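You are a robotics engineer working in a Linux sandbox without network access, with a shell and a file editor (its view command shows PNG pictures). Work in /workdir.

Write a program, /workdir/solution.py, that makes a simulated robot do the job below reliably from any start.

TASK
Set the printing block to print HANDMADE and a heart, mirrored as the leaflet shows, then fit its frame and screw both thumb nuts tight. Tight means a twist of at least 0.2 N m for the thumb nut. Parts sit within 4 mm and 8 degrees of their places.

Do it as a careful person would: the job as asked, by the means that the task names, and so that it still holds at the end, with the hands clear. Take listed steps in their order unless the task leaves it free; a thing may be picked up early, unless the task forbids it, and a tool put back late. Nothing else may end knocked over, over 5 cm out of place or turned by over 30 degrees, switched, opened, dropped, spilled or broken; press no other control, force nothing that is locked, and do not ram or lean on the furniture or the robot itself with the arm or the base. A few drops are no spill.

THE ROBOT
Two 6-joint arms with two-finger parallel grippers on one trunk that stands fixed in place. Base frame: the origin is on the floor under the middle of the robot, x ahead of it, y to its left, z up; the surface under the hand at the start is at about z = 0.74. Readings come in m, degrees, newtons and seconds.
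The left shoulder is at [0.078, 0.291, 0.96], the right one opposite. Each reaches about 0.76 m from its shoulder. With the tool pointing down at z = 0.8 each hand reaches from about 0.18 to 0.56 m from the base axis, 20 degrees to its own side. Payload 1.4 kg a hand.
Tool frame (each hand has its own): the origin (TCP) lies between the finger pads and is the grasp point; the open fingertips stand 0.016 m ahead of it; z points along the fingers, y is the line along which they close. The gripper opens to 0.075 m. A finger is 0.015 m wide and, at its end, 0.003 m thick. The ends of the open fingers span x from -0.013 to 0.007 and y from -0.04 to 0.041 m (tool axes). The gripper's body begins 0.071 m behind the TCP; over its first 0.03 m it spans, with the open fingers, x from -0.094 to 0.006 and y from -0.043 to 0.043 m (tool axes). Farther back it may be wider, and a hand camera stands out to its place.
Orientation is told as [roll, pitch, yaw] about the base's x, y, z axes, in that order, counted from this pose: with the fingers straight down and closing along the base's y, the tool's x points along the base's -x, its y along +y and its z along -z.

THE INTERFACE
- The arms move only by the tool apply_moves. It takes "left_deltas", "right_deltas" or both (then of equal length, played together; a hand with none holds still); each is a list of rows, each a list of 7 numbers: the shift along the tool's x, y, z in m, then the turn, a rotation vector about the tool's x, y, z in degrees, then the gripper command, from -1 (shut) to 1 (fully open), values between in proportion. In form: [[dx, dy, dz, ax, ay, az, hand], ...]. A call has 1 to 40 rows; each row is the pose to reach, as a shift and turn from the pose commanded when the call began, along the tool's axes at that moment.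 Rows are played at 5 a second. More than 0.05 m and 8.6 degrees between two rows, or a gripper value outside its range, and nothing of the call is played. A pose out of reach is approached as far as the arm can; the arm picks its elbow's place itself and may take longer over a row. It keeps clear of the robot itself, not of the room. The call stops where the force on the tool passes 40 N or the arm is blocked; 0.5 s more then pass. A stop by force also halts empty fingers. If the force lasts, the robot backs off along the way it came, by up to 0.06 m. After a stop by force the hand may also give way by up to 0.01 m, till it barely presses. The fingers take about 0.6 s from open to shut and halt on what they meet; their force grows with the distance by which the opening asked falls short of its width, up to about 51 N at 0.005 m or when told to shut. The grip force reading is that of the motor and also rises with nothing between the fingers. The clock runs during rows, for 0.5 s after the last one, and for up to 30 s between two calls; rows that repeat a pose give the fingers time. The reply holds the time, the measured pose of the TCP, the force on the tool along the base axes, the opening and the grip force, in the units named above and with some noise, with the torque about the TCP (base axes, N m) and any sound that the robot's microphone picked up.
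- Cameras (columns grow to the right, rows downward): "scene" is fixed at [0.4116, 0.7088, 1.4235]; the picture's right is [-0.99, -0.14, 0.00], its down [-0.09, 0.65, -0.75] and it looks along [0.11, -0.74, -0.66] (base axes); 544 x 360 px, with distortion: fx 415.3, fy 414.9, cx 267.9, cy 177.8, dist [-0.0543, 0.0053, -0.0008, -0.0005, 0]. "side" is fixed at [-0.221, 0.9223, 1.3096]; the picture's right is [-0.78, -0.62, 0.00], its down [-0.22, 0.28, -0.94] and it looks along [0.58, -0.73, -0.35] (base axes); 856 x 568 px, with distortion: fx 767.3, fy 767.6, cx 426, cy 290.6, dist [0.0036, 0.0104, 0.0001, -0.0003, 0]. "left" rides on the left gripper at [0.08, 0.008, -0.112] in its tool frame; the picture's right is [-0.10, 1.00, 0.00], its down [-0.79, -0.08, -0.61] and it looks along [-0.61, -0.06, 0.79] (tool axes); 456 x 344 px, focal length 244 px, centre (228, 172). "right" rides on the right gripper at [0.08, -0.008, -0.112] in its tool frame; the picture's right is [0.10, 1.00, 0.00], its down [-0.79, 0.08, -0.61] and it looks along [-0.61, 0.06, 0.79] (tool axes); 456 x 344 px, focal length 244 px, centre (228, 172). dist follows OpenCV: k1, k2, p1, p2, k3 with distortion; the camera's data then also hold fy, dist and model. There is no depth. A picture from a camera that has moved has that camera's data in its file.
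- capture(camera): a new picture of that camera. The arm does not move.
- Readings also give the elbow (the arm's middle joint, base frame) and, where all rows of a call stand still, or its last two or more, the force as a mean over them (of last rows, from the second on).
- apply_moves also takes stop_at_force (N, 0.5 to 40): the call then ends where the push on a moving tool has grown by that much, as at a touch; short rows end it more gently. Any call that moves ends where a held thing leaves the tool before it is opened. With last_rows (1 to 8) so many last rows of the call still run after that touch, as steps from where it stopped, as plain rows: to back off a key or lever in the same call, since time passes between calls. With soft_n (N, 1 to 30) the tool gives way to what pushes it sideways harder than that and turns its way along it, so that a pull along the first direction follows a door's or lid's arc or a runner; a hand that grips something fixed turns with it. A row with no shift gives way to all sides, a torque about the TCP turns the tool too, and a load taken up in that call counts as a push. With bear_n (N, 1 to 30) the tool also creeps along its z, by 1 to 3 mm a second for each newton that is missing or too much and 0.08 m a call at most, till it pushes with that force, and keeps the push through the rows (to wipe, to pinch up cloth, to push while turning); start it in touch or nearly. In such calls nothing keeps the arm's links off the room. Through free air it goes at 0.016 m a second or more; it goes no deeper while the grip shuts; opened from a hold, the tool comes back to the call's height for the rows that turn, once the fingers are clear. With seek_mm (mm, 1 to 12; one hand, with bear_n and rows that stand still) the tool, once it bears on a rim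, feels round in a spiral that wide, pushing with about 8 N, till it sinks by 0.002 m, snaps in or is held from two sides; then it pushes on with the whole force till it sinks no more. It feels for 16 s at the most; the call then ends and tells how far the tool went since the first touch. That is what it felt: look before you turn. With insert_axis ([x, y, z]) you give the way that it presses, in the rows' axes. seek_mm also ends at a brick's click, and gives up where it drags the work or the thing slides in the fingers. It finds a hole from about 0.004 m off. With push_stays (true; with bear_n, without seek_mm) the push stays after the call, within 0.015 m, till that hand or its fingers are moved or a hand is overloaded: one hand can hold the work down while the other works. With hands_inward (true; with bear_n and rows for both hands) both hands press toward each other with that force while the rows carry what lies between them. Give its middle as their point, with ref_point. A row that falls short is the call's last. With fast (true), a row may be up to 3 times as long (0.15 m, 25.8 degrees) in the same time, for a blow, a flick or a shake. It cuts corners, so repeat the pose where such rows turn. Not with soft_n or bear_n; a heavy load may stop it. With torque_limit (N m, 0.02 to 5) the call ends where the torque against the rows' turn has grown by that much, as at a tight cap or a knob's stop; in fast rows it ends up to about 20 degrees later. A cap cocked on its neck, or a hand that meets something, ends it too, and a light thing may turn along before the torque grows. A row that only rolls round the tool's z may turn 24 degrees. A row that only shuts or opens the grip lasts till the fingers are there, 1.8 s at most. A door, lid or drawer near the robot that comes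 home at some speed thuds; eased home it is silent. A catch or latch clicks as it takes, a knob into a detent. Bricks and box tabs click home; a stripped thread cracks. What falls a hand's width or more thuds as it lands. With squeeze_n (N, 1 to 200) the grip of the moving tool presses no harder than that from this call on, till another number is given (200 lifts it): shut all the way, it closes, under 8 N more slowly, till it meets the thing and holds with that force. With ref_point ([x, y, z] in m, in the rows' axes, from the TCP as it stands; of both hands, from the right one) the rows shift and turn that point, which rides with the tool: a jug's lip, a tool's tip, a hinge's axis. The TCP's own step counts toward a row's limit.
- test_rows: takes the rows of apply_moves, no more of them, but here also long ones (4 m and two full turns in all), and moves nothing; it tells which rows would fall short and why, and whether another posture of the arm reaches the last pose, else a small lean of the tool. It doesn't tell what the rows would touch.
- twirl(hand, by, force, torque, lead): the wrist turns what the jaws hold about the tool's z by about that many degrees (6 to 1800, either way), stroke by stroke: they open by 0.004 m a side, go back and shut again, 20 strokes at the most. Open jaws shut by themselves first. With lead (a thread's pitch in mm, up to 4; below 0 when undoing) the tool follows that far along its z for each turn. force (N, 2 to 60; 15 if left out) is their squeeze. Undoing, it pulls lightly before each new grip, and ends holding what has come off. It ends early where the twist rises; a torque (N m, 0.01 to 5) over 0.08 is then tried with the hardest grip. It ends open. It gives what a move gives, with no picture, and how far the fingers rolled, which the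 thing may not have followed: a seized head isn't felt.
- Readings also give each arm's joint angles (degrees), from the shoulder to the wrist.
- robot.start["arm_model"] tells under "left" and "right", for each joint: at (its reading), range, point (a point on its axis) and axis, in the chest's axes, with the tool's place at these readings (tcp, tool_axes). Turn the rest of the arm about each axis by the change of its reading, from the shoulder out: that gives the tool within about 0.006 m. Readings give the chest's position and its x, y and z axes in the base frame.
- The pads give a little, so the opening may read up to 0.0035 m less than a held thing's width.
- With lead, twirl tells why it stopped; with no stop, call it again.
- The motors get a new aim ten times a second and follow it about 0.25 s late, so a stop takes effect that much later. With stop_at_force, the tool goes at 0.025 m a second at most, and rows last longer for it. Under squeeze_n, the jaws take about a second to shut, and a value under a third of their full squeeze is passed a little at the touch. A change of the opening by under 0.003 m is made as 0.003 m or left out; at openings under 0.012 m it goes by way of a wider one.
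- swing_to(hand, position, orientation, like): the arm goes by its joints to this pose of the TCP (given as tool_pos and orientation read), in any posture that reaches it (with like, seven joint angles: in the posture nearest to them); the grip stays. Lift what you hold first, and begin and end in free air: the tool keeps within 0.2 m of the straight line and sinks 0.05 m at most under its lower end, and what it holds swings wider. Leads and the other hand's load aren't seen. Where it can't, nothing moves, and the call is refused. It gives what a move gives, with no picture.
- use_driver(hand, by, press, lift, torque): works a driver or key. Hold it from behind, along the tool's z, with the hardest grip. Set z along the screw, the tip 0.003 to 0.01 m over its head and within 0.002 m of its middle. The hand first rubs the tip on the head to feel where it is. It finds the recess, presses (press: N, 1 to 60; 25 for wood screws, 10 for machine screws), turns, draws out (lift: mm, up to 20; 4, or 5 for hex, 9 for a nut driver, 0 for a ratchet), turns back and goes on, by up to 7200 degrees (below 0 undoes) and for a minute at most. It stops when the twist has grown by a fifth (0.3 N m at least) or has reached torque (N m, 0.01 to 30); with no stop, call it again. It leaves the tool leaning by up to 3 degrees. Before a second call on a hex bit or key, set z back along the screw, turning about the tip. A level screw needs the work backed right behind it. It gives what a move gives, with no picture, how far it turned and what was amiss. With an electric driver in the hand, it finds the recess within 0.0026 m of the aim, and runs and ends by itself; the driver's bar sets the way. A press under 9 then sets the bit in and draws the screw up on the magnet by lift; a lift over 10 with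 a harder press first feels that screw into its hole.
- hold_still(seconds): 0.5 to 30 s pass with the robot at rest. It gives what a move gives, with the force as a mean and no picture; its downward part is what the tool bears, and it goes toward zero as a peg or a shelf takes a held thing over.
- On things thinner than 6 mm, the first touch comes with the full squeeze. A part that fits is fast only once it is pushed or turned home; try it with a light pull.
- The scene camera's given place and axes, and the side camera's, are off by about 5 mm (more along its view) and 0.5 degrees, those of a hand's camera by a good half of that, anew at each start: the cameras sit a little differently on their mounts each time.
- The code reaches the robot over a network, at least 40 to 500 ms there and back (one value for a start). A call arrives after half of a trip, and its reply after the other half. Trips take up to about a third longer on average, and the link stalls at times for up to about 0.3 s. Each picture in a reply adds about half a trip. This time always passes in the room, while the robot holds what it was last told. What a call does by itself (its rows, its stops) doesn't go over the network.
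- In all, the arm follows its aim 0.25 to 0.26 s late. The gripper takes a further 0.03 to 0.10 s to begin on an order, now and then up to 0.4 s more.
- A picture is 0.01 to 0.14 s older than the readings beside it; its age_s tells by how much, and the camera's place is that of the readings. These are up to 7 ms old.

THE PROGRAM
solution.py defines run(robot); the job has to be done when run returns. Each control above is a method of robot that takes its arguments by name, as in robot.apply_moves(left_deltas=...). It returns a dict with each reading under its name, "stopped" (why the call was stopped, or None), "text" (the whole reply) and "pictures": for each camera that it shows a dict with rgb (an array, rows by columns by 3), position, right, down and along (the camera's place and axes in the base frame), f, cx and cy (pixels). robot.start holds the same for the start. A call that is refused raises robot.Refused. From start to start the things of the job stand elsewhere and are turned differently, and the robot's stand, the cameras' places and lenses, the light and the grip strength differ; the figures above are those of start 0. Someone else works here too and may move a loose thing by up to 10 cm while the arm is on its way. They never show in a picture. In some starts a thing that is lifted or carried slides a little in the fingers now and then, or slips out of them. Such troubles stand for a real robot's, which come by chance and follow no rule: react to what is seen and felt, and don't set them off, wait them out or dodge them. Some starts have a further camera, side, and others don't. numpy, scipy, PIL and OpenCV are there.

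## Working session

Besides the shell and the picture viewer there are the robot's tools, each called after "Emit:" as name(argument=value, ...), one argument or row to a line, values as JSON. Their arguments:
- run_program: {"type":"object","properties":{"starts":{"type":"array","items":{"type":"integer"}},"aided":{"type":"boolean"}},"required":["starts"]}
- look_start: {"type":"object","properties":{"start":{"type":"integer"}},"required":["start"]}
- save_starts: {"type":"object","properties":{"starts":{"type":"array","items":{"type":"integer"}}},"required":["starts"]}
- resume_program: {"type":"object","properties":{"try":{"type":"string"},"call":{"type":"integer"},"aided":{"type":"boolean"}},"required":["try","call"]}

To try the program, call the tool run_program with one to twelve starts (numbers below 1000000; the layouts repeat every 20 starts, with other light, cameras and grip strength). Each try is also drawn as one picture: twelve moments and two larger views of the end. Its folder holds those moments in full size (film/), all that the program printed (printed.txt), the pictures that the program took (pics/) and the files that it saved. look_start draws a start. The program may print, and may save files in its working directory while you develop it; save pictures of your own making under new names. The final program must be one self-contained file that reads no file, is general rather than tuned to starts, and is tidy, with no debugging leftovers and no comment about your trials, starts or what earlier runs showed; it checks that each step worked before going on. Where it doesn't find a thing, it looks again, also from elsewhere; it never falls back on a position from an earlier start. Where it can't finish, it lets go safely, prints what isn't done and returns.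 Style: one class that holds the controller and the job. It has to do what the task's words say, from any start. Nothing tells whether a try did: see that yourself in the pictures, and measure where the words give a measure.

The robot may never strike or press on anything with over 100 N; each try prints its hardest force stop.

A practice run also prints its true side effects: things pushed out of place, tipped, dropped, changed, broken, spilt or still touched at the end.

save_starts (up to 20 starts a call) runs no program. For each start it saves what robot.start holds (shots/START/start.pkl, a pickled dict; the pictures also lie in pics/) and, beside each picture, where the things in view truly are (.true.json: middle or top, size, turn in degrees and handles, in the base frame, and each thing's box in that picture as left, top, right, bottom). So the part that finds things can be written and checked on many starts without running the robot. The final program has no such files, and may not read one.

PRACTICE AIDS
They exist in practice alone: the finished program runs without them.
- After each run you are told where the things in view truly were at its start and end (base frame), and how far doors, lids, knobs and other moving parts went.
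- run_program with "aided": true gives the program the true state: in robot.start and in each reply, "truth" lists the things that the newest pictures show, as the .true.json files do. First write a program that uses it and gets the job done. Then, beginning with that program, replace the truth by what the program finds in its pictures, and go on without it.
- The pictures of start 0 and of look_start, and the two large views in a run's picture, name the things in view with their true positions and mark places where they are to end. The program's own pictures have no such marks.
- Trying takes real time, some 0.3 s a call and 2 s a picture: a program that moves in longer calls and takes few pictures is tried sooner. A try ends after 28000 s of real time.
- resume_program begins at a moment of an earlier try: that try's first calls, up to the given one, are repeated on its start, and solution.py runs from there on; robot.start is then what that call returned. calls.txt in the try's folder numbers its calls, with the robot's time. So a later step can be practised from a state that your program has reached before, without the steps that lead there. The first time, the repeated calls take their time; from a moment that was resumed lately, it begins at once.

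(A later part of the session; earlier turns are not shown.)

```bash
cd /workdir && cat src/p7_hand.py; sed -n 1,215p src/p8_job.py
```

```text
class Handling:
    # ------------------------------------------------------------------ taking and setting down

    def reparent(self, body, parent, covariance):
        body.pose, body.parent, body.covariance = inverse(self.place_of(parent)) @ self.place_of(body), parent, covariance

    def detach(self, arm):
        body, arm.held = arm.held, None
        self.reparent(body, None, spread(2, 2, 2, 3, 3, 3))
        return body

    def release(self, arm, rest, parent=None):
        """Opens the fingers round a part that then lies in this pose on its parent, and draws the hand up."""
        body = self.detach(arm)
        body.pose, body.parent = rest, parent
        body.covariance = 50 * self.unrest(body)
        self.set_opening(arm, body.width + 2 * FINGER_ROOM)
        self.rise(arm, HOVER)

    def sight(self, arm, *bodies, search=False):
        """Looks, and makes sure that the picture shows these things where the map has them."""
        for _ in range(2):
            view = self.look(arm, search)
            missing = [body for body in bodies if not view.fitted or body.lost or body.shown < 4 or body.agreement < 0.4]
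            if not missing:
                return
        raise Trouble(f"the {missing[0].kind} is not seen where it should be")

    def close_on(self, arm, name, width, squeeze):
        self.set_opening(arm, 0, squeeze)
        if not -4.5 * MM < arm.opening - width < 2 * MM:
            raise Trouble(f"the fingers did not close on the {name}")

    def pick(self, arm, body, grip):
        arm.grip, planned = min(grip.width + 2 * FINGER_ROOM, FULL_OPENING), self.place_of(body)
        body.tried.append(grip)
        self.travel(arm, raised(planned @ grip.pose, HOVER))
        self.sight(arm, body, search=True)
        change = step_to(planned, self.place_of(body))
        if np.linalg.norm(change[:3]) > 10 * MM or np.linalg.norm(change[3:]) > 15 * DEG:
            raise Trouble(f"the {body.kind} lies otherwise than planned")
        goal = self.place_of(body) @ grip.pose
        self.settle(arm, goal, 2.5 * MM if body.kind == "frame" else 1.3 * MM)
        if body.kind == "frame":
            self.glide(arm, raised(goal, -3 * MM), free=False)
        before = arm.hand.pose
        self.close_on(arm, body.kind, grip.width, SQUEEZE[body.kind])
        arm.held, body.width = body, arm.opening
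        held = inverse(moved(before, 0.7 * step_to(before, arm.hand.pose))) @ self.place_of(body)
        body.pose, body.parent = shift(0, -apply(held, body.shape.middle)[1]) @ held, arm.hand
        body.shape, body.covariance = SHAPES[body.kind], spread(1, 0.7, 1, 1, 1.5, 1)
        self.rise(arm, HOVER)

    def put_down(self, arm, spot):
        body = arm.held
        self.travel(arm, raised(spot, 20 * MM) @ inverse(body.pose))
        self.look(arm, search=True)
        if spot[2, 3] < MM and self.gaps(spot[None], skin(body.shape), body, False)[0] < 3 * MM:
            raise Trouble("something is in the way")
        tool = spot @ inverse(body.pose)
        self.glide(arm, raised(tool, max(0, -apply(tool, arm.hand.shape.corners)[:, 2].min()) - 0.7 * MM), pace=8 * MM, free=False)
        self.release(arm, spot)
        self.look(arm)

    def fetch(self, body, goals, headroom=0.0, last_arm=None, direct=True):
        """Takes up a part. Returns the arm if it can carry it to a goal; else sets it down for a better grip."""
        arm, grip, spot = self.plan(body, goals, headroom, last_arm, direct)
        self.pick(arm, body, grip)
        if spot is None:
            return arm
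        return self.put_down(arm, spot)

class Job:
    # ------------------------------------------------------------------ searching

    def survey(self):
        """Looks over the whole board, each half with the hand on that side."""
        for arm in self.arms:
            arm.grip = FULL_OPENING
            for x, y, z, lean in (-60, 120, 130, 0), (0, 215, 110, 0), (70, 215, 90, -20):
                self.travel(arm, self.board.pose @ hand_pose((x - 45, y * arm.side, z), 0, lean))
                self.look(arm, search=True)

    def viewpoint(self, arm, points, distance, headings, busy=None):
        """The cost and the pose of this arm's best view of one of these points from this far, clear of a busy hand."""
        poses = np.array([shift(*point) @ hand_pose((0, 0, 0), heading, lean, 0, (10, 0, distance / MM))
                          for point, heading, lean in product(points, headings, (20, 10, 0, -10, -20, -35))])
        costs = self.strain(arm, poses, 0.01) + 2 * poses[:, 2, :3] @ (-0.33, 0, 0.94) + 0.1 * poses[:, 0, 0] + 0.3 * arm.parked
        if busy:
            gaps = self.hand_gaps(poses, busy)
            costs += np.where(gaps > 25 * MM, np.exp(-gaps / (30 * MM)), np.inf)
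        return costs.min(), poses[np.argmin(costs)]

    def inspect(self, point, distance, headings=range(-90, 91, 30)):
        """Looks at a point from about this far above it, with the arm and posture that suit best. Returns the view, if any."""
        (cost, pose), arm = min(((self.viewpoint(arm, [point], distance, headings), arm) for arm in self.arms), key=lambda entry: entry[0][0])
        if np.isinf(cost):
            return None
        arm.grip = FULL_OPENING
        self.travel(arm, pose)
        return self.look(arm, search=True)

    def search_nearby(self):
        """Looks where the lost things were last, and closely at the blocks whose letters are unread."""
        for body in list(self.bodies):
            if body.lost or body.kind == "block" and not body.sureness:
                self.inspect(self.place_of(body)[:3, 3] * [1, 1, 0] + [0, 0, 30 * MM], 0.11 if body.lost else 0.06)

    def search_from_afar(self):
        """Checks the map with the fixed camera while both arms are parked, and looks closely at what it lacks."""
        for arm in self.arms:
            self.park(arm)
        view = self.make_view(self.capture("scene"), self.scene_camera, np.eye(4))
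        self.register_anew(view)
        for kind in ("holder", "frame"):
            self.add_strays(view, kind)
        for pixel in [pixel for kind in ("block", "nut") for pixel in self.stray_blobs(view, self.scene(), kind)[:3]]:
            self.inspect(self.ground_point(view, pixel, 20 * MM), 0.11)

    def seek(self, find, name):
        """Searches in one way after another until find() gives something."""
        for search in self.search_nearby, self.search_from_afar, self.survey, self.search_nearby:
            if not find():
                search()
        if not find():
            raise Trouble(f"the {name} is not found")
        return find()

    def approach(self, arm, goal, body):
        """Travels to the pose goal() near the holder and looks at this thing there; again if the goal has moved meanwhile."""
        for _ in range(3):
            aimed = goal()
            self.travel(arm, aimed)
            self.sight(arm, body, self.holder)
            if np.linalg.norm(step_to(aimed, goal())[:3]) < 8 * MM:
                return
        raise Trouble("the holder does not stay in its place")

    def other(self, arm):
        return self.arms[arm is self.arms[0]]

    # ------------------------------------------------------------------ the type

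    def block_in(self, number):
        """The right block, if it stands in the slot at about this place."""
        return next((block for block in self.of_kind("block") if block.parent is self.holder and block.letter == TYPE[number]
                     and abs(block.pose[1, 3] - PLACES[number][1, 3]) < 8 * MM), None)

    def block_in_way(self, number):
        """The last of the blocks that are in or over the slot from this place on."""
        places = {block: apply(inverse(self.holder.pose) @ self.place_of(block), block.shape.middle) / MM for block in self.of_kind("block")}
        set_before = [self.block_in(before) for before in range(number)]
        return max((block for block, (x, y, _) in places.items() if abs(x) < 32 and PLACES[number][1, 3] / MM - 8 < y < 128
                    and block not in set_before), key=lambda block: places[block][1], default=None)

    def loose_block(self, letter):
        """A block with this letter, or else one that has fallen over, so that its letter can't be read."""
        blocks = [block for block in self.of_kind("block") if block.parent is None
                  and (block.letter == letter if block.sureness else tilt_of(block.pose) > 25 * DEG)]
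        return max(blocks, key=lambda block: (block.sureness > 0, block.pose[1, 3]), default=None)

    def set_block(self, number):
        """Brings the next block to its place; one that is in the way or has fallen over is first stood on the board."""
        in_way = self.block_in_way(number)
        block = in_way or self.seek(lambda: self.loose_block(TYPE[number]), f"{TYPE[number]} block")
        self.row_checked = False
        arm = self.fetch(block, [self.holder.pose @ PLACES[number]], direct=block.sureness > 0 and not in_way)
        if arm:
            self.insert(arm, number)

    def insert(self, arm, number):
        """Pushes the row up from its open end, dips one edge of the foot into the slot,
        slides it to the wall, and lowers the block along that wall."""
        block, along = arm.held, {0: 1.5, len(TYPE) - 1: -1.6}.get(number, -0.4)
        before = self.block_in(number - 1) if number else None
        beside = 9 + max(0.0, (before.pose - PLACES[number - 1])[1, 3] / MM) if before else 0.0

        def tool(x, y, z, pitch=0.0):
            """The tool's pose with the block this far from the slot's mouth (mm), its near edge dipped by pitch (degrees)."""
            mouth = raised(PLACES[number], HOLDER_TOP - SLOT_FLOOR)
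            return self.holder.pose @ mouth @ shift(x * MM, (y + along) * MM, z * MM) @ turn(0, -pitch * DEG, 0) @ inverse(block.pose)

        self.approach(arm, lambda: tool(2, beside, 38, 10), block)
        for _ in range(4):
            if number and finger_margin(inverse(block.pose)) < 0.7 * MM:
                raise Trouble("the fingers would catch the next block")
            self.settle(arm, tool(2.5, beside, 10, 15), 2.5 * MM)
            self.sight(arm, block, self.holder)
            self.glide(arm, tool(3, 0, 6, 15), tool(3, 0, -0.3, 15), tool(-4, 0, -1.2, 15), tool(-4, 0, -3.2, 9), tool(-3, 0, -8, 4),
                       pace=4 * MM, free=False)
            if step_to(tool(0, 0, -8, 4), arm.hand.pose)[2] < 3.5 * MM:
                break
            self.glide(arm, tool(0, 1, 10, 4), pace=6 * MM, free=False)
            self.sight(arm, block, self.holder)
        else:
            raise Trouble("the block did not enter the slot")
        self.glide(arm, tool(0, 0, -12.7), pace=4 * MM, free=False)
        self.release(arm, shift(0, (inverse(self.holder.pose) @ self.place_of(block))[1, 3], SLOT_FLOOR), self.holder)
        block.shape, block.covariance = SHAPES["type"], None
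        self.close_up_row(block)
        view = self.look(arm)
        if any(other.shown and not other.agreement for other in self.of_kind("block") if other.parent is self.holder):
            self.check_row()
        elif view.fitted:
            self.close_up_row(block)

    def close_up_row(self, pusher):
        """Moves the blocks of the map's row as far as this one must have pushed them."""
        row = sorted((block for block in self.of_kind("block") if block.parent is self.holder), key=lambda block: block.pose[1, 3])
        middle = row.index(pusher)
        for side, blocks in (-1, row[middle::-1]), (1, row[middle:]):
            for inner, outer in zip(blocks, blocks[1:]):
                outer.pose = shift(0, side * max(side * outer.pose[1, 3], side * inner.pose[1, 3] + BLOCK_WIDTH), SLOT_FLOOR)

    def read_row(self):
        """Reads the row from the robot's side, where a block's height and its place along the slot show apart.
        Returns the last view and the blocks that none of the views showed at their places."""
        view, doubtful = None, {block: number for number in range(len(TYPE)) if (block := self.block_in(number))}
        for distance, heading in (0.07, 0), (0.05, 20), (0.09, -20):
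            seen = self.inspect(apply(self.holder.pose, (0, 0, PAD_TOP)), distance, (heading,))
            if seen and seen.fitted:
                view = seen
                doubtful = {block: number for block, number in doubtful.items()
                            if not block.agreement or abs(block.pose[1, 3] - PLACES[number][1, 3]) > 3.6 * MM}
                if not doubtful:
                    break
        if not view:
            raise Trouble("there is no view of the row")
        return view, list(doubtful)

    def check_row(self):
        """Blocks that don't stand right count as loose again, and so will be set anew."""
        view, wrong = self.read_row()
        for block in wrong:
            self.reparent(block, None, None)
            block.shape, block.sureness = SHAPES["block"], 0.0
            self.refit(view, block, spread(2, 3, 5, 4, 4, 2))
            if self.coverage(view, self.scene(), block)[0] < 0:
                self.lose(block)
        if wrong:
            raise Trouble("a block does not stand right")
        self.row_checked = True

    # ------------------------------------------------------------------ the frame

    def fit_frame(self):
        frame = self.seek(lambda: None if self.frame.lost else self.frame, "frame")
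        frame.pose = frame.pose @ turn(0, 0, np.pi * (frame.pose[0, 0] < 0))
        arm = self.fetch(frame, [raised(self.holder.pose, HOLDER_TOP)], 14 * MM)
        if arm:
            helper = self.lower_frame(arm)
            self.release(arm, shift(0, 0, HOLDER_TOP), self.holder)
            self.refit(self.look(helper), frame, spread(0.5, 0.5, 6, 2, 1, 0.3))
            if frame.agreement < 0.5 or apply(frame.pose, STUDS)[:, 2].max() > HOLDER_TOP + 3.5 * MM:
                self.reparent(frame, None, spread(2, 2, 2, 1, 1, 1))
                raise Trouble("the frame does not lie flat on the holder")
            frame.pose, frame.covariance = shift(0, 0, HOLDER_TOP), spread(0.4, 0.4, 0, 0, 0, 0.2)

    def lower_frame(self, arm):
        """Lets the frame down over the type and then onto the studs, with the other hand's camera watching.
        Where it is caught, it is lifted a little and aimed anew. Returns the watching arm."""
        frame, level = self.frame, PAD_TOP
        row = shift(-0.3 * MM, np.mean([block.pose[1, 3] for block in self.of_kind("block") if block.parent is self.holder]))

        def seat(height):
            return raised(self.holder.pose @ row if level == PAD_TOP else self.holder.pose, height)

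        def holes():
            """How far the frame's two holes are from their seats."""
            return apply(inverse(seat(0)) @ self.place_of(frame), STUDS) - STUDS

        self.travel(arm, seat(level + 18 * MM) @ inverse(frame.pose))
        helper = self.watch_end(arm)
        self.watch(helper, arm)
        for attempt in range(30):
            self.settle(arm, seat(level + 2.5 * MM) @ inverse(frame.pose))
            self.watch(helper, arm)
            if np.linalg.norm(holes()[:, :2], axis=1).max() > (1.3 + 0.5 * (attempt % 3)) * MM:
                continue
            self.glide(arm, seat(level - 7 * MM) @ inverse(frame.pose), pace=3 * MM, free=False)
            self.watch(helper, arm)
            if holes()[:, 2].max() < STUD_TOP - 1.8 * MM:
                return helper
            level = STUD_TOP if holes()[:, 2].max() < STUD_TOP + 2.5 * MM else PAD_TOP
        self.glide(arm, seat(level) @ inverse(frame.pose), pace=3 * MM, free=False)
        return helper
```

```bash
cd /workdir && sed -n 216,420p src/p8_job.py; cat an.py res.py fake.py
```

```text
    def watch_end(self, arm):
        """Brings the other hand's camera to its end of the holder, and returns that arm."""
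        helper = self.other(arm)
        points = apply(self.holder.pose, [(0, helper.side * y * MM, 40 * MM) for y in (115, 135, 155)])
        cost, pose = self.viewpoint(helper, points, 0.06, (-15, 0, 15), busy=arm)
        if np.isinf(cost):
            raise Trouble("the other hand has no view of the holder")
        helper.grip = FULL_OPENING
        self.cross(helper, pose)
        return helper

    def watch(self, helper, arm):
        """Measures how the frame lies in the hand, and with the other hand's camera where it is over the holder."""
        self.frame.covariance = spread(1.5, 1.5, 1, 1, 1, 0.4)
        self.look(arm)
        self.frame.covariance = spread(1.5, 1.5, 0.7, 0.3, 0.3, 0.3)
        self.sight(helper, self.frame, self.holder)

    # ------------------------------------------------------------------ the thumb nuts

    def stud(self, arm, height=0.0):
        """The place at this height on the stud at this arm's end of the holder."""
        return self.holder.pose @ shift(0, arm.side * STUDS[0, 1], height)

    def nut_on(self, arm):
        return next((nut for nut in self.of_kind("nut") if nut.parent is self.holder and nut.pose[1, 3] * arm.side > 0), None)

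    def loose_nut(self, arm):
        return max((nut for nut in self.of_kind("nut") if nut.parent is None), key=lambda nut: nut.pose[1, 3] * arm.side, default=None)

    def start_nut(self, arm):
        """Sets a nut on this arm's stud, aiming anew until the stud's tip has entered it."""
        nut = self.seek(lambda: self.nut_on(arm) or self.loose_nut(arm), "thumb nut")
        turns = np.array([turn(0, 0, yaw * DEG) for yaw in range(0, 360, 30)])
        if nut.parent or not self.fetch(nut, list(self.stud(arm, STUD_TOP) @ turns), 10 * MM, arm):
            return
        heading = turns[np.argmin(self.strain(arm, self.stud(arm, STUD_TOP) @ turns @ inverse(nut.pose)))]

        def tool(height):
            return self.stud(arm, STUD_TOP + height * MM) @ heading @ inverse(nut.pose)

        self.approach(arm, lambda: tool(14), nut)
        for aside in [np.zeros(3)] * 4 + list(ring(0, 0, 2 * MM, 0, 6)):
            self.settle(arm, shift(*aside) @ tool(3))
            self.glide(arm, shift(*aside) @ tool(-5), pace=3 * MM, free=False)
            self.sight(arm, nut, self.holder)
            offset = step_to(self.stud(arm, STUD_TOP), self.place_of(nut))
            if offset[2] + 0.5 * np.linalg.norm(offset[:2]) < -1.1 * MM:
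                self.release(arm, shift(0, arm.side * STUDS[0, 1], STUD_TOP - 3 * MM), self.holder)
                self.sight(arm, nut)
                return
        raise Trouble("the nut did not go onto its stud")

    def widest_stroke(self, arm):
        """The tool's first and last pose, seen from the stud, in the longest clockwise stroke that the arm has room for."""
        poses = np.array([[hand_pose((0, 0, 48), heading, lean) for heading in range(180, -180, -10)] for lean in (0, -10, -20)])
        strains = self.strain(arm, self.stud(arm) @ poses, 20 * MM)
        for count in range(18, 5, -1):
            costs = np.array([np.convolve(row, np.ones(count), "valid") for row in strains])
            if np.isfinite(costs.min()):
                lean, first = np.unravel_index(np.argmin(costs), costs.shape)
                return poses[lean, first], poses[lean, first + count - 1]
        raise Trouble("the arm has no room to turn the nut")

    def hold_holder(self, arm):
        """Grips the holder at this arm's end and presses it down, so that it can't turn."""
        pose = hand_pose((0, 95 * arm.side, 9), -90 * arm.side, -25, 0, FINGERTIP)
        arm.grip = FULL_OPENING
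        self.cross(arm, self.holder.pose @ raised(pose, HOVER))
        self.sight(arm, self.holder)
        self.settle(arm, self.holder.pose @ pose)
        self.close_on(arm, "holder", 60 * MM, 45)
        self.glide(arm, self.holder.pose @ raised(pose, -6 * MM), free=False)

    def tighten(self, arm):
        """Turns the nut down stroke by stroke with a light grip, and at its seat twists it with the hardest one."""
        nut, (first, last), snug = self.nut_on(arm), self.widest_stroke(arm), False
        arm.grip = NUT_WIDTH + 2 * FINGER_ROOM
        self.approach(arm, lambda: self.stud(arm, 20 * MM) @ first, nut)
        self.hold_holder(self.other(arm))
        self.glide(arm, self.stud(arm) @ first)
        for _ in range(60):
            self.sight(arm, nut, self.holder)
            if np.linalg.norm(step_to(arm.hand.pose, self.stud(arm) @ first)[:3]) > 2.5 * MM:
                self.settle(arm, self.stud(arm) @ first, 2 * MM)
            low = nut.pose[2, 3] < FRAME_TOP + 2 * MM
            if snug and low:
                self.twists[arm.name] = self.twist(arm, first)
            else:
                self.close_on(arm, "nut", NUT_WIDTH, 22)
                self.glide(arm, self.stud(arm) @ last, pace=65 * MM, free=False, fast=True, torque_limit=0.15)
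            snug = bool(self.reply["stopped"]) or self.twists[arm.name] > 0.12
            self.set_opening(arm, NUT_WIDTH + 2 * FINGER_ROOM)
            if self.twists[arm.name] > SURELY_TIGHT:
                return
            self.glide(arm, self.stud(arm) @ first, pace=80 * MM, fast=True)
        raise Trouble("the nut does not get tight")

    def twist(self, arm, start):
        """Turns the nut on in small steps until it is well tight. Returns the largest twist beyond the wrist's own friction."""
        def torque_at(angle):
            self.glide(arm, self.stud(arm) @ turn(0, 0, -angle * DEG) @ start, pace=12 * MM, free=False)
            return self.reply[arm.name + "_ft_torque"][2]

        friction, largest = np.mean([torque_at(3), torque_at(6)]), 0.0
        self.close_on(arm, "nut", NUT_WIDTH, 200)
        for angle in range(10, 47, 4):
            largest = max(largest, torque_at(angle) - friction)
            if largest > WELL_TIGHT:
                break
        return largest

    # ------------------------------------------------------------------ the whole job

    def check_result(self):
        if self.read_row()[1]:
            raise Trouble("the type does not read right")
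        self.result_checked = True

    def open_steps(self):
        """The steps that remain, in their order: what each is called, and what does it."""
        framed = self.frame.parent is self.holder
        steps = [("find the holder", not self.holder.lost, partial(self.seek, lambda: not self.holder.lost, "holder"))]
        steps += [(f"set the {letter} in place {number + 1}", framed or self.block_in(number), partial(self.set_block, number))
                  for number, letter in enumerate(TYPE)]
        steps += [("check the row", self.row_checked, self.check_row), ("fit the frame", framed, self.fit_frame)]
        steps += [(f"set the {arm.name} nut on its stud", self.nut_on(arm) or self.twists[arm.name] > SURELY_TIGHT, partial(self.start_nut, arm))
                  for arm in self.arms]
        steps += [(f"screw the {arm.name} nut tight", self.twists[arm.name] > SURELY_TIGHT, partial(self.tighten, arm)) for arm in self.arms]
        steps += [("check the finished block", self.result_checked, self.check_result)]
        return [(name, action) for name, done, action in steps if not done]

    def free_hands(self):
        """Gets each hand empty and up, wherever the last step has left it."""
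        for arm in self.arms:
            if arm.held:
                self.rise(arm, HOVER)
                self.put_down(arm, self.nearest_spot(arm))
            elif arm.hand.pose[2, 3] < 55 * MM:
                if arm.grip < arm.opening - 3 * MM or arm.opening < 15 * MM:
                    self.set_opening(arm, max(arm.opening + 2 * FINGER_ROOM, 30 * MM))
                self.rise(arm, HOVER)

    def attempt(self, name, *actions):
        """Does these actions in turn. Returns whether all went well."""
        try:
            for action in actions:
                action()
        except (Trouble, self.robot.Refused) as trouble:
            self.report(name, trouble)
            return False
        return True

    def report(self, name, trouble):
        print(f"An attempt to {name} failed: {trouble}.")

    def work(self):
        """Does step after step. Where one keeps failing, the map is checked; in the end it is given up."""
        attempts = Counter()
        while (steps := self.open_steps()) and attempts[steps[0][0]] < 14:
            name, action = steps[0]
            attempts[name] += 1
            checks = (self.search_from_afar, self.survey) if attempts[name] in (6, 10) else (action,)
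            self.attempt(name, self.free_hands, *checks)

    def run(self):
        if self.attempt("find the kit", self.find_kit, self.survey):
            self.work()
            self.attempt("clear the hands", self.free_hands)
            for arm in self.arms:
                self.attempt("park an arm", partial(self.park, arm))
            undone = [name for name, _ in self.open_steps()]
        else:
            undone = ["the whole job"]
        print(f"Not done: {'; '.join(undone)}." if undone else
              "The printing block is set. Twist on the nuts: {left:.2f} and {right:.2f} N m.".format(**self.twists))

    def __init__(self, robot):
        self.robot, self.bodies = robot, []
        self.row_checked = self.result_checked = False
        self.twists = {"left": 0.0, "right": 0.0}
        self.arms = [self.make_arm(name) for name in ("left", "right")]


def run(robot):
    PrintingBlockSetter(robot).run()
"""an.py: helpers for reading a try's log"""
import sys,io,builtins
exec(open('/workdir/solution.py').read())
np.set_printoptions(precision=1,suppress=True,linewidth=220,legacy='1.25')
def load(run):
    f=open(f'/workdir/runs/{run}/log.pkl','rb'); out=[]
    while True:
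        try: out.append(pickle.load(f))
        except EOFError: return out
def at(e):
    s=object.__new__(X); s.f=sys.stdout; s.n=0; s.restore(e['state']); return s
def view_of(s,e):
    arm=s.arms[e['arm']=='right']; return s.make_view(e['pic'],arm.hand,arm.mount)
def overlay(s,e,sc=3):
    v=view_of(s,e); B=s.scene(); E=s.visible_edges(v,B); s.find_edges(v,E,3)
    im=cv2.resize(v.rgb.clip(0,255).astype(np.uint8)[...,::-1],None,fx=sc,fy=sc,interpolation=cv2.INTER_CUBIC)
    for m,a,f,r in zip(E.middle,E.along,E.found,E.offset):
        c=(255,0,0) if not f else (0,255,0) if abs(r)<0.8 else (0,0,255)
        cv2.line(im,tuple((((m-a*0.3+0.5)*sc-0.5)*16).round().astype(int)),tuple((((m+a*0.3+0.5)*sc-0.5)*16).round().astype(int)),c,1,cv2.LINE_AA,4)
    return im
def sheet(run,looks,box=(120,70,340,260),sc=3,cols=2,out='/workdir/tmp/o.png',raw=False):
    L=[e for e in load(run) if 'pic' in e]; ims=[]
    for k in looks:
        e=L[k-1]; im=cv2.resize(e['pic']['rgb'][...,::-1],None,fx=sc,fy=sc,interpolation=cv2.INTER_CUBIC) if raw else overlay(at(e),e,sc)
        im=im[box[1]*sc:box[3]*sc,box[0]*sc:box[2]*sc].copy(); cv2.putText(im,str(k),(4,18),0,0.6,(0,255,255),2); ims.append(im)
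    while len(ims)%cols: ims.append(ims[0]*0)
    cv2.imwrite(out,np.vstack([np.hstack(ims[i:i+cols]) for i in range(0,len(ims),cols)]))
"""res.py RUN CALL body.py: builds solution.py that restores the logged state at that call and runs body.py (s = controller)."""
import sys,os,pickle,base64,zlib,textwrap
run,call,body=sys.argv[1],int(sys.argv[2]),sys.argv[3]
os.system('cd /workdir && python3 build.py xd.py')
f=open(f'/workdir/runs/{run}/log.pkl','rb'); st=None
try:
    while True:
        e=pickle.load(f)
        if e['n']==call: st=e['state']
except EOFError: pass
assert st
open('/workdir/solution.py','a').write('''
import base64,zlib
STATE=%r
def run(robot):
    np.set_printoptions(precision=2,suppress=True,linewidth=250,legacy='1.25')
    s=object.__new__(X); s.robot=robot; s.f=open('trace.txt','w'); s.lf=open('log.pkl','wb'); s.n=%d; s.npic=0; s.truth=None; s.row_checked=True; s.twists=dict(left=0.,right=0.); s.result_checked=False
    s.restore(pickle.loads(zlib.decompress(base64.b64decode(STATE)))); L,R=s.arms; s.reply=robot.start
    try:
%s
    except Trouble as t: print('TROUBLE',t)
    s.say('END')
'''%(base64.b64encode(zlib.compress(pickle.dumps(st))).decode(),call,textwrap.indent(open(body).read(),' '*8)))
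"""Local stand-in for the robot: python3 fake.py START [hook.py]. Ray-cast pictures, joint offsets, attach-on-grip physics."""
import sys,pickle,json,os,time,numpy as np,cv2
from scipy.spatial.transform import Rotation
S={}; exec(compile(open('/workdir/solution.py').read(),'solution.py','exec'),S); globals().update({k:v for k,v in S.items() if not k.startswith('__')})
LAY=[('H',80,-185,6),('M',10,-185,-4),('E',-60,-185,183),('D',80,-245,177),('A',10,-245,3),('K',-60,-245,0),('N',80,185,-3),('heart',10,185,180),('D',-60,185,4),('L',80,245,5),('A',10,245,2),('T',-60,245,-6)]
class Fake:
    class Refused(Exception): pass
    def __init__(s,n):
        s.start=st=pickle.load(open(f'/workdir/shots/{n}/start.pkl','rb')); s.rng=np.random.default_rng(n)
        V=s.V=object.__new__(PrintingBlockSetter); V.robot=s; s.arms={h:V.make_arm(h) for h in('left','right')}; s.calls=s.pics=0; s.t=0; s.hook=None; s.worst={}
        t=[t for t in json.load(open(f'/workdir/shots/{n}/pics/000_scene.true.json'))['things'] if t['name']=='type holder'][0]
        W=shift(*t['centre'][:2])@turn(0,0,(t['yaw']+90)*DEG); b=V.make_body
        s.B=[b('board',W@shift(.045)),b('cradle',W@shift(.135)),b('holder',W),b('frame',W@shift(.135,0,.012)),b('nut',W@shift(-.073,.044)),b('nut',W@shift(-.073,-.044))]
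        for l,x,y,a in LAY: s.B.append(b('block',W@shift(x*MM,y*MM)@turn(0,0,a*DEG))); s.B[-1].letter=l
        for a in s.arms.values():
            a.off=s.rng.normal(size=6)*np.array([.5,.8,.8,2,1,1])*DEG; a.nominal_mount=a.mount; a.mount=shift(*s.rng.normal(size=3)*2*MM)@a.mount; a.cmd=V.forward(a,a.joints)[0]; a.opening=.075; s.put(a,a.cmd)
        st['pictures']['scene']=s.capture('scene')['pictures']['scene']
    def put(s,a,pose):
        q=s.V.solve(a,pose)
        if s.V.room(a,q)<-10*DEG or q[2]<0 or np.any(np.delete(np.minimum(q-a.limits[:,0],a.limits[:,1]-q),2)<0): print('FAKE out of reach',a.name,(q/DEG).round())
        a.drag=np.clip(a.drag+(q-a.joints)/(.1*DEG),-1,1); a.joints=q; a.read=s.V.forward(a,q)[0]; a.hand.pose=s.V.forward(a,q+a.off-BACKLASH*a.drag)[0]; a.hand.shape=hand_shape(round(a.opening/MM))
    def reply(s):
        r=dict(stopped=None,text='',clock=s.t,pictures={})
        for h,a in s.arms.items():
            r[h+'_tool_pos']=list((a.read[:3,3]+[0,0,.748]).round(4)); r[h+'_orientation']=list(Rotation.from_matrix(a.read[:3,:3]@DOWN[:3,:3].T).as_euler('xyz',degrees=True).round(1))
            r[h+'_opening']=a.opening; r[h+'_grip_force']=20*(a.held is not None); r[h+'_contact_force']=r[h+'_mean force']=[0,0,0]; r[h+'_ft_torque']=[0,0,0]
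        return r
    def jaw(s,a,w):
        if a.held is not None and w>a.opening+.001:
            b=a.held; P=s.V.place_of(b); b.parent=None; a.held=None; k=np.argmax(abs(P[2,:3])); up=P[:3,k]*np.sign(P[2,k]); c=np.cross(up,[0,0,1])
            P=moved(P,np.r_[0,0,0,c/max(np.linalg.norm(c),1e-9)*np.arccos(min(1,up[2]))]); l=apply(inverse(s.B[2].pose),P[:3,3]); on=abs(l[0])<.03 and abs(l[1])<.128
            z={'block':.012 if abs(l[0])<.002 else .024,'frame':.024,'nut':.037}[b.kind] if on else 0; dz=z-apply(P,b.shape.corners)[:,2].min()
            print('FAKE release',b.kind,b.letter,'at',(l*1e3).round(1),'drop %.1f tilt %.1f'%(-dz*1e3,np.arccos(min(1,up[2]))/DEG)); b.pose=shift(0,0,dz)@P
        if a.held is None and w<a.opening:
            for b in s.B[3:]:
                P=inverse(a.hand.pose)@s.V.place_of(b); g=apply(inverse(P),grid([-.004,0,.004],np.linspace(-a.opening/2,a.opening/2,80),[3*MM,8*MM,13*MM]))
                hit=np.any([np.all(g@p.planes[:,:3].T+p.planes[:,3]<0,1) for p in b.shape.parts],0)
                if hit.sum()>20 and b.parent is None:
                    y=apply(P,g[hit])[:,1]
                    if np.ptp(y)>w:
                        if b.kind=='block':
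                            k=np.argmax(abs(P[1,:3])); ax=P[:3,k]*np.sign(P[1,k]); P=moved(P,np.r_[0,0,0,np.cross(ax,[0,1,0])]); P=shift(0,-apply(P,[0,0,.024])[1])@P
                        else: P=shift(0,-(y.max()+y.min())/2)@P
                        b.pose=P; b.parent=a.hand; a.held=b; a.opening=np.ptp(y); break
        if a.held is None: a.opening=w
    def touch(s,a):
        for who in [a.hand]+([a.held] if a.held else []):
            pts=apply(s.V.place_of(who),np.vstack([who.shape.corners,who.shape.pieces.mean(1)]))
            d={'ground':pts[:,2].min()}
            for b in s.B[1:]:
                if b is not a.held and np.linalg.norm(s.V.place_of(b)[:3,3]-a.hand.pose[:3,3])<.25:
                    g=apply(inverse(s.V.place_of(b)),pts); d[b.kind+str(b.letter)]=min((g@p.planes[:,:3].T+p.planes[:,3]).max(1).min() for p in b.shape.parts)
            for k,x in d.items():
                if x<-.0025 and s.worst.get((who.kind,k))!=s.calls: s.worst[who.kind,k]=s.calls; print('FAKE hit call',s.calls,a.name,who.kind,k,round(x*1e3,1))
    def apply_moves(s,**kw):
        s.calls+=1
        for h,a in s.arms.items():
            rows=kw.get(h+'_deltas')
            if rows:
                assert len(rows)<=40; last=np.eye(4)
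                for r in rows:
                    T=moved(np.eye(4),np.r_[r[:3],np.array(r[3:6])*DEG]); d=step_to(last,T); last=T; assert -1<=r[6]<=1
                    assert np.linalg.norm(d[:3])<=.05 and np.linalg.norm(d[3:])<=8.6*DEG,('row too long',d)
                    q0=s.V.solve(a,a.cmd@T); q=np.clip(a.joints,q0-FRICTION,q0+FRICTION); s.put(a,s.V.forward(a,q)[0]); s.jaw(a,(r[6]+1)/2*.075); s.touch(a)
                a.cmd=a.cmd@T; s.t+=len(rows)*.2+.5; s.put(a,a.read)
        if s.hook: s.hook(s)
        return s.reply()
    def hold_still(s,seconds): return s.reply()
    def capture(s,camera):
        s.pics+=1; s.calls+=s.pics>1; V=s.V; P=dict(s.start['pictures'][camera]); P.pop('dist',None)
        if camera in s.arms: a=s.arms[camera]; C=a.read@a.nominal_mount; v=V.make_view(P,a.hand,a.mount); P.update(position=(C[:3,3]+[0,0,.748]).round(4),right=C[:3,0],down=C[:3,1],along=C[:3,2])
        else: v=V.make_view(P,V.make_body('camera',V.camera_pose(P)@shift(.003,.002,.004)),np.eye(4))
        w,h=v.size; px=(grid(np.arange(w*2.),np.arange(h*2.)).reshape(h*2,w*2,2)-.5)/2; B=s.B+[a.hand for a in s.arms.values()]
        idx,face,mat,dep=V.cast(v,B,px); F=LOOKS[mat].copy(); F[...,0]+=np.where(np.isin(mat,(WALNUT,BEECH,METAL,BRASS)),((face*7)%5-2)*.13,0)
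        for n,b in enumerate(B):
            m=(idx==n)&(mat==PAD)
            if b.kind=='block' and m.any():
                l=apply(inverse(V.in_camera(v,b)),V.rays(v,px[m])*dep[m][:,None])/MM; ink=glyph_image(b.letter)[(16-l[:,0]*2).astype(int).clip(0,31),(14-l[:,1]*2).astype(int).clip(0,27)]>.5
                F[m]=np.where(ink[:,None],LOOKS[RED if b.letter=='heart' else NAVY],F[m])
        F+=[4.8,-.04,.15]; g=F[...,0]-(F[...,1]-F[...,2])/3; rgb=np.maximum(np.exp(np.stack([g+F[...,1],g,g-F[...,2]],-1))-8,0).astype(np.float32)
        P['rgb']=(cv2.GaussianBlur(cv2.resize(rgb**2.2,(w,h),interpolation=cv2.INTER_AREA),(0,0),.6)**(1/2.2)+s.rng.normal(size=(h,w,3))*1.5).clip(0,255).astype(np.uint8)
        cv2.imwrite(f'/workdir/tmp/fake/{s.pics:03d}_{camera}.png',P['rgb'][...,::-1]); return dict(pictures={camera:P},text='')
if __name__=='__main__':
    os.makedirs('/workdir/tmp/fake',exist_ok=True); os.chdir('/workdir/tmp/fake'); f=Fake(int(sys.argv[1]))
    if len(sys.argv)>2: exec(open('/workdir/'+sys.argv[2]).read())
    S['run'](f); print('FAKE end',f.calls,'calls',f.pics,'pics',round(f.t),'s')
```

```bash
cd /workdir && ls runs | tail -30; for s in 4 5 7; do echo == $s; grep -E "STEP|TROUBLE|PLAN|ROW|END" runs/023_start$s/trace.txt | cut -c1-200; done; cat t17.py; ls t1*.py; cat t12.py | head -40
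```

```text
008_start1
008_start6
009_start3
010_start3
011_start3
012_start1
012_start3
013_start1
013_start3
014_start1
015_start1
016_start1
017_start1
018_start1
019_start1
020_start1
021_start1
022_start2
022_start4
023_start4
023_start5
023_start6
023_start7
023_start8
023_start9
024_start9
025_start9
026_start9
027_start9
028_start9
== 4
0 STEP find the kit t0 wall 0
14 STEP set the H in place 1 t34 wall 38
14 PLAN block H right psi 95 slant 25 tilt -0 cost 0.00 None 0.1s
31 STEP set the A in place 2 t72 wall 83
31 PLAN block A left psi -88 slant 25 tilt 0 cost 0.00 None 0.1s
46 STEP set the N in place 3 t113 wall 133
46 PLAN block N left psi -93 slant 25 tilt 0 cost 0.00 None 0.1s
60 STEP set the D in place 4 t145 wall 179
60 PLAN block D left psi -85 slant 25 tilt -0 cost 0.00 None 0.1s
80 ROW [('H', -64.7, 0.94), ('A', -48.6, 0.9), ('N', -32.9, 0.94), ('D', -16.8, 0.92)]
80 STEP set the M in place 5 t187 wall 234
80 PLAN block M right psi 89 slant 25 tilt 0 cost 0.00 None 0.1s
94 TROUBLE the block is not seen where it should be
94 STEP set the M in place 5 t218 wall 267
101 PLAN block M left psi -90 slant 25 tilt -0 cost 0.00 None 0.1s
119 STEP set the A in place 6 t276 wall 333
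119 PLAN block A right psi 93 slant 25 tilt 0 cost 0.00 None 0.1s
135 STEP set the D in place 7 t318 wall 388
135 PLAN block D right psi 87 slant 25 tilt 0 cost 0.00 [ -55. -139.    0.    0.   -0.   90.] 0.3s
146 STEP set the D in place 7 t344 wall 420
146 PLAN block D left psi -0 slant 40 tilt 0 cost 0.00 None 0.1s
162 STEP set the E in place 8 t389 wall 486
162 PLAN block E right psi 92 slant 25 tilt 0 cost 0.00 [ -83. -159.    0.    0.   -0.   90.] 0.2s
174 STEP set the E in place 8 t420 wall 520
174 PLAN block E left psi -0 slant 40 tilt 0 cost 0.00 None 0.1s
192 STEP set the heart in place 9 t467 wall 576
192 PLAN block heart left psi 90 slant 25 tilt -0 cost 0.00 None 0.1s
211 STEP check the row t518 wall 649
213 ROW [('H', -64.7, 0.94), ('A', -48.6, 0.91), ('N', -32.9, 0.93), ('D', -16.8, 0.92), ('M', -1.2, 0.91), ('A', 14.4, 0.93), ('D', 30.5, 0.94), ('E', 46.1, 0.94), ('heart', 62.0, 0.96)]
213 STEP fit the frame t524 wall 655
213 PLAN frame None left psi -94 slant 41 tilt 10 cost 0.67 None 0.3s
241 TROUBLE the frame does not lie flat on the holder
241 STEP fit the frame t574 wall 735
241 PLAN frame None left psi -90 slant 40 tilt 0 cost 1.13 None 1.3s
268 STEP set the left nut on its stud t622 wall 817
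268 PLAN nut None left psi -20 slant 15 tilt -0 cost 0.00 None 0.3s
292 STEP set the right nut on its stud t667 wall 875
292 PLAN nut None right psi 30 slant 15 tilt -0 cost 0.00 None 0.2s
309 STEP clear the hands t703 wall 917
309 STEP park an arm t703 wall 917
309 STEP park an arm t703 wall 917
310 END [('b', None, 44.0, -0.3, -0.0, 0.0, 0.0, 0.0), ('h', None, 0.0, 0.0, 0.0, 0.0, 0.0, 0.0), ('f', None, -0.5, 0.6, 24.0, 0.0, -0.0, 0.1), ('c', None, 134.0, 1.0, -0.0, 0.0, 0.0, -0.0), ('b', 'H'
== 5
0 STEP find the kit t0 wall 0
14 STEP set the H in place 1 t30 wall 32
14 PLAN block H right psi 9 slant 25 tilt 0 cost 0.10 [ -55. -141.    0.    0.    0.    0.] 0.3s
28 STEP set the H in place 1 t54 wall 61
28 PLAN block H left psi -87 slant 25 tilt -0 cost 0.00 None 0.1s
43 STEP set the A in place 2 t91 wall 107
43 PLAN block A left psi -85 slant 25 tilt -0 cost 0.00 None 0.1s
57 STEP set the N in place 3 t122 wall 151
57 PLAN block N left psi -91 slant 25 tilt 0 cost 0.00 None 0.1s
74 STEP set the D in place 4 t155 wall 201
74 PLAN block D left psi -84 slant 25 tilt -0 cost 0.00 None 0.1s
88 STEP set the M in place 5 t185 wall 247
88 PLAN block M right psi 89 slant 25 tilt -0 cost 0.00 None 0.1s
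103 STEP set the A in place 6 t223 wall 303
103 PLAN block A right psi 96 slant 25 tilt 0 cost 0.00 None 0.1s
118 STEP set the D in place 7 t255 wall 349
118 PLAN block D right psi 90 slant 25 tilt -0 cost 0.00 [ -55. -119.    0.    0.   -0.   90.] 0.3s
130 STEP set the D in place 7 t280 wall 380
130 PLAN block D left psi 2 slant 40 tilt 0 cost 0.00 None 0.1s
159 TROUBLE the block did not enter the slot
159 STEP set the D in place 7 t354 wall 525
166 PLAN block D left psi -88 slant 25 tilt 0 cost 0.00 None 0.1s
180 STEP set the E in place 8 t392 wall 593
180 PLAN block E right psi 96 slant 25 tilt -0 cost 0.00 [ -83. -139.    0.    0.   -0.   90.] 0.2s
192 STEP set the E in place 8 t422 wall 626
192 PLAN block E left psi 2 slant 40 tilt 0 cost 0.00 None 0.1s
210 STEP set the heart in place 9 t466 wall 695
210 PLAN block heart left psi 92 slant 25 tilt 0 cost 0.00 None 0.1s
229 STEP check the row t515 wall 773
231 ROW [('H', -64.4, 0.94), ('A', -48.5, 0.92), ('N', -32.9, 0.93), ('D', -16.8, 0.94), ('M', -1.5, 0.91), ('A', 14.6, 0.92), ('D', 30.2, 0.93), ('E', 45.9, 0.95), ('heart', 62.5, 0.96)]
231 STEP fit the frame t521 wall 778
231 PLAN frame None left psi -90 slant 41 tilt 8 cost 0.53 None 0.3s
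260 STEP set the left nut on its stud t567 wall 857
260 PLAN nut None left psi -40 slant 15 tilt -0 cost 0.00 None 0.3s
275 STEP set the right nut on its stud t597 wall 889
275 PLAN nut None right psi 30 slant 15 tilt -0 cost 0.00 None 0.2s
307 STEP clear the hands t648 wall 971
307 STEP park an arm t648 wall 971
307 STEP park an arm t648 wall 971
308 END [('b', None, 45.7, 3.1, -0.0, 0.0, 0.0, 0.1), ('h', None, 0.0, 0.0, 0.0, 0.0, 0.0, 0.0), ('f', None, -0.1, -0.0, 24.0, -0.0, -0.0, -0.1), ('c', None, 134.0, 3.1, -0.0, 0.0, 0.0, 0.2), ('b', 'H
== 7
0 STEP find the kit t0 wall 0
14 STEP set the H in place 1 t31 wall 37
14 PLAN block H right psi 4 slant 25 tilt -0 cost 0.10 [ -56. -141.    0.    0.    0.   90.] 0.3s
28 STEP set the H in place 1 t55 wall 66
28 PLAN block H left psi -1 slant 25 tilt 0 cost 0.00 None 0.1s
43 STEP set the A in place 2 t96 wall 114
43 PLAN block A left psi -89 slant 25 tilt 0 cost 0.00 None 0.1s
57 STEP set the N in place 3 t126 wall 153
57 PLAN block N left psi -94 slant 25 tilt -0 cost 0.00 None 0.1s
71 STEP set the D in place 4 t154 wall 197
71 PLAN block D left psi -86 slant 25 tilt -0 cost 0.00 None 0.1s
87 STEP set the M in place 5 t185 wall 243
87 PLAN block M left psi -94 slant 40 tilt 0 cost 0.00 None 0.1s
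101 STEP set the A in place 6 t213 wall 291
101 PLAN block A right psi 90 slant 25 tilt -0 cost 0.00 [ -55. -160.    0.    0.    0.    0.] 0.2s
113 STEP set the A in place 6 t241 wall 319
113 PLAN block A left psi -91 slant 25 tilt -0 cost 0.00 None 0.1s
131 STEP set the D in place 7 t283 wall 372
131 PLAN block D right psi 86 slant 40 tilt 0 cost 0.00 [ -55. -140.    0.    0.    0.   90.] 0.2s
143 STEP set the D in place 7 t313 wall 404
143 PLAN block D left psi -2 slant 25 tilt 0 cost 0.00 None 0.1s
158 STEP set the E in place 8 t353 wall 453
158 PLAN block E left psi -86 slant 25 tilt -0 cost 0.00 None 0.1s
195 TROUBLE the block did not enter the slot
195 STEP set the E in place 8 t412 wall 527
202 PLAN block E left psi -91 slant 25 tilt -0 cost 0.00 None 0.1s
220 STEP set the heart in place 9 t462 wall 585
220 PLAN block heart left psi 89 slant 25 tilt -0 cost 0.00 None 0.1s
236 STEP check the row t506 wall 657
238 ROW [('H', -64.3, 0.93), ('A', -48.5, 0.91), ('N', -32.9, 0.91), ('D', -16.8, 0.9), ('M', -1.1, 0.93), ('A', 14.5, 0.92), ('D', 30.2, 0.94), ('E', 46.3, 0.92), ('heart', 61.9, 0.97)]
238 STEP fit the frame t512 wall 662
238 PLAN frame None left psi -95 slant 41 tilt 12 cost 1.20 None 0.3s
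265 STEP set the left nut on its stud t561 wall 747
265 PLAN nut None left psi -40 slant 15 tilt -0 cost 0.00 None 0.3s
281 STEP set the right nut on its stud t594 wall 783
281 PLAN nut None right psi 30 slant 15 tilt -0 cost 0.00 None 0.2s
304 STEP clear the hands t633 wall 833
304 STEP park an arm t633 wall 833
304 STEP park an arm t633 wall 833
305 END [('b', None, 43.3, -0.0, 0.0, 0.0, 0.0, -0.0), ('h', None, 0.0, 0.0, 0.0, 0.0, 0.0, 0.0), ('f', None, 0.3, -0.1, 24.0, 0.0, -0.0, 0.0), ('c', None, 133.4, 0.4, 0.0, -0.0, 0.0, 0.1), ('b', 'A',
exec(open('an.py').read())
L=load('023_start6'); e=[e for e in L if e['n']==252][-1]; s=at(e)
for b in s.bodies:
    if b.kind=='nut': print(b.lost,s.rel(b))
e=L[-1]; s=at(e)
for b in s.bodies:
    if b.kind=='nut':
        print(b.lost,s.rel(b))
        for g in GRIPS['nut']:
            T=s.place_of(b)@g.pose; slant=np.arccos(-T[2,:3]@WEDGE)/DEG
            st=[float(s.strain(a,T[None])[0]) for a in s.arms]
            if slant<70 and min(st)<9:
                pts=np.vstack([skin(hand_shape(round((g.width+2*r)/MM))) for r in (0,FINGER_ROOM)])
                gap=s.gaps(T[None],pts,b)[0]*1e3
                if gap>-2: print('  psi %.0f tilt %.0f slant %.0f'%(yaw_of(T@DOWN)/DEG,tilt_of(T@DOWN)/DEG,slant),np.round(st,2),'%.1f'%gap,'%.1f'%(s.gaps(T[None],pts,b,False)[0]*1e3))
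t1.py
t10.py
t11.py
t12.py
t13.py
t14.py
t15.py
t16.py
t17.py
exec(open('an.py').read())
L=[e for e in load('009_start3') if 'pic' in e]
print(L[10]['truth'][:2])
for k,e in enumerate(L[:40],1):
    s=at(e); arm=s.arms[e['arm']=='right']
    if arm.held:
        T=e['truth']['things'] if isinstance(e['truth'],dict) else e['truth']
        h=[t for t in T if t['name']=='type holder'][0]; W=shift(*h['centre'][:2])@turn(0,0,(h['yaw']+90)*DEG)
        P=inverse(s.holder.pose)@s.place_of(arm.held); mine=apply(P,[0,0,.018])
        t=min([t for t in T if 'block' in t['name']],key=lambda t:np.linalg.norm(apply(inverse(W),np.array(t['centre'])-[0,0,.748])-mine))
        print(k,t['name'],'mine',mine*1e3,step_to(np.eye(4),P)[3:]/DEG,'true-mine',(apply(inverse(W),np.array(t['centre'])-[0,0,.748])-mine)*1e3,t['yaw']-h['yaw'],t.get('size'))
sheet('009_start3',[9,11,15,17])
```

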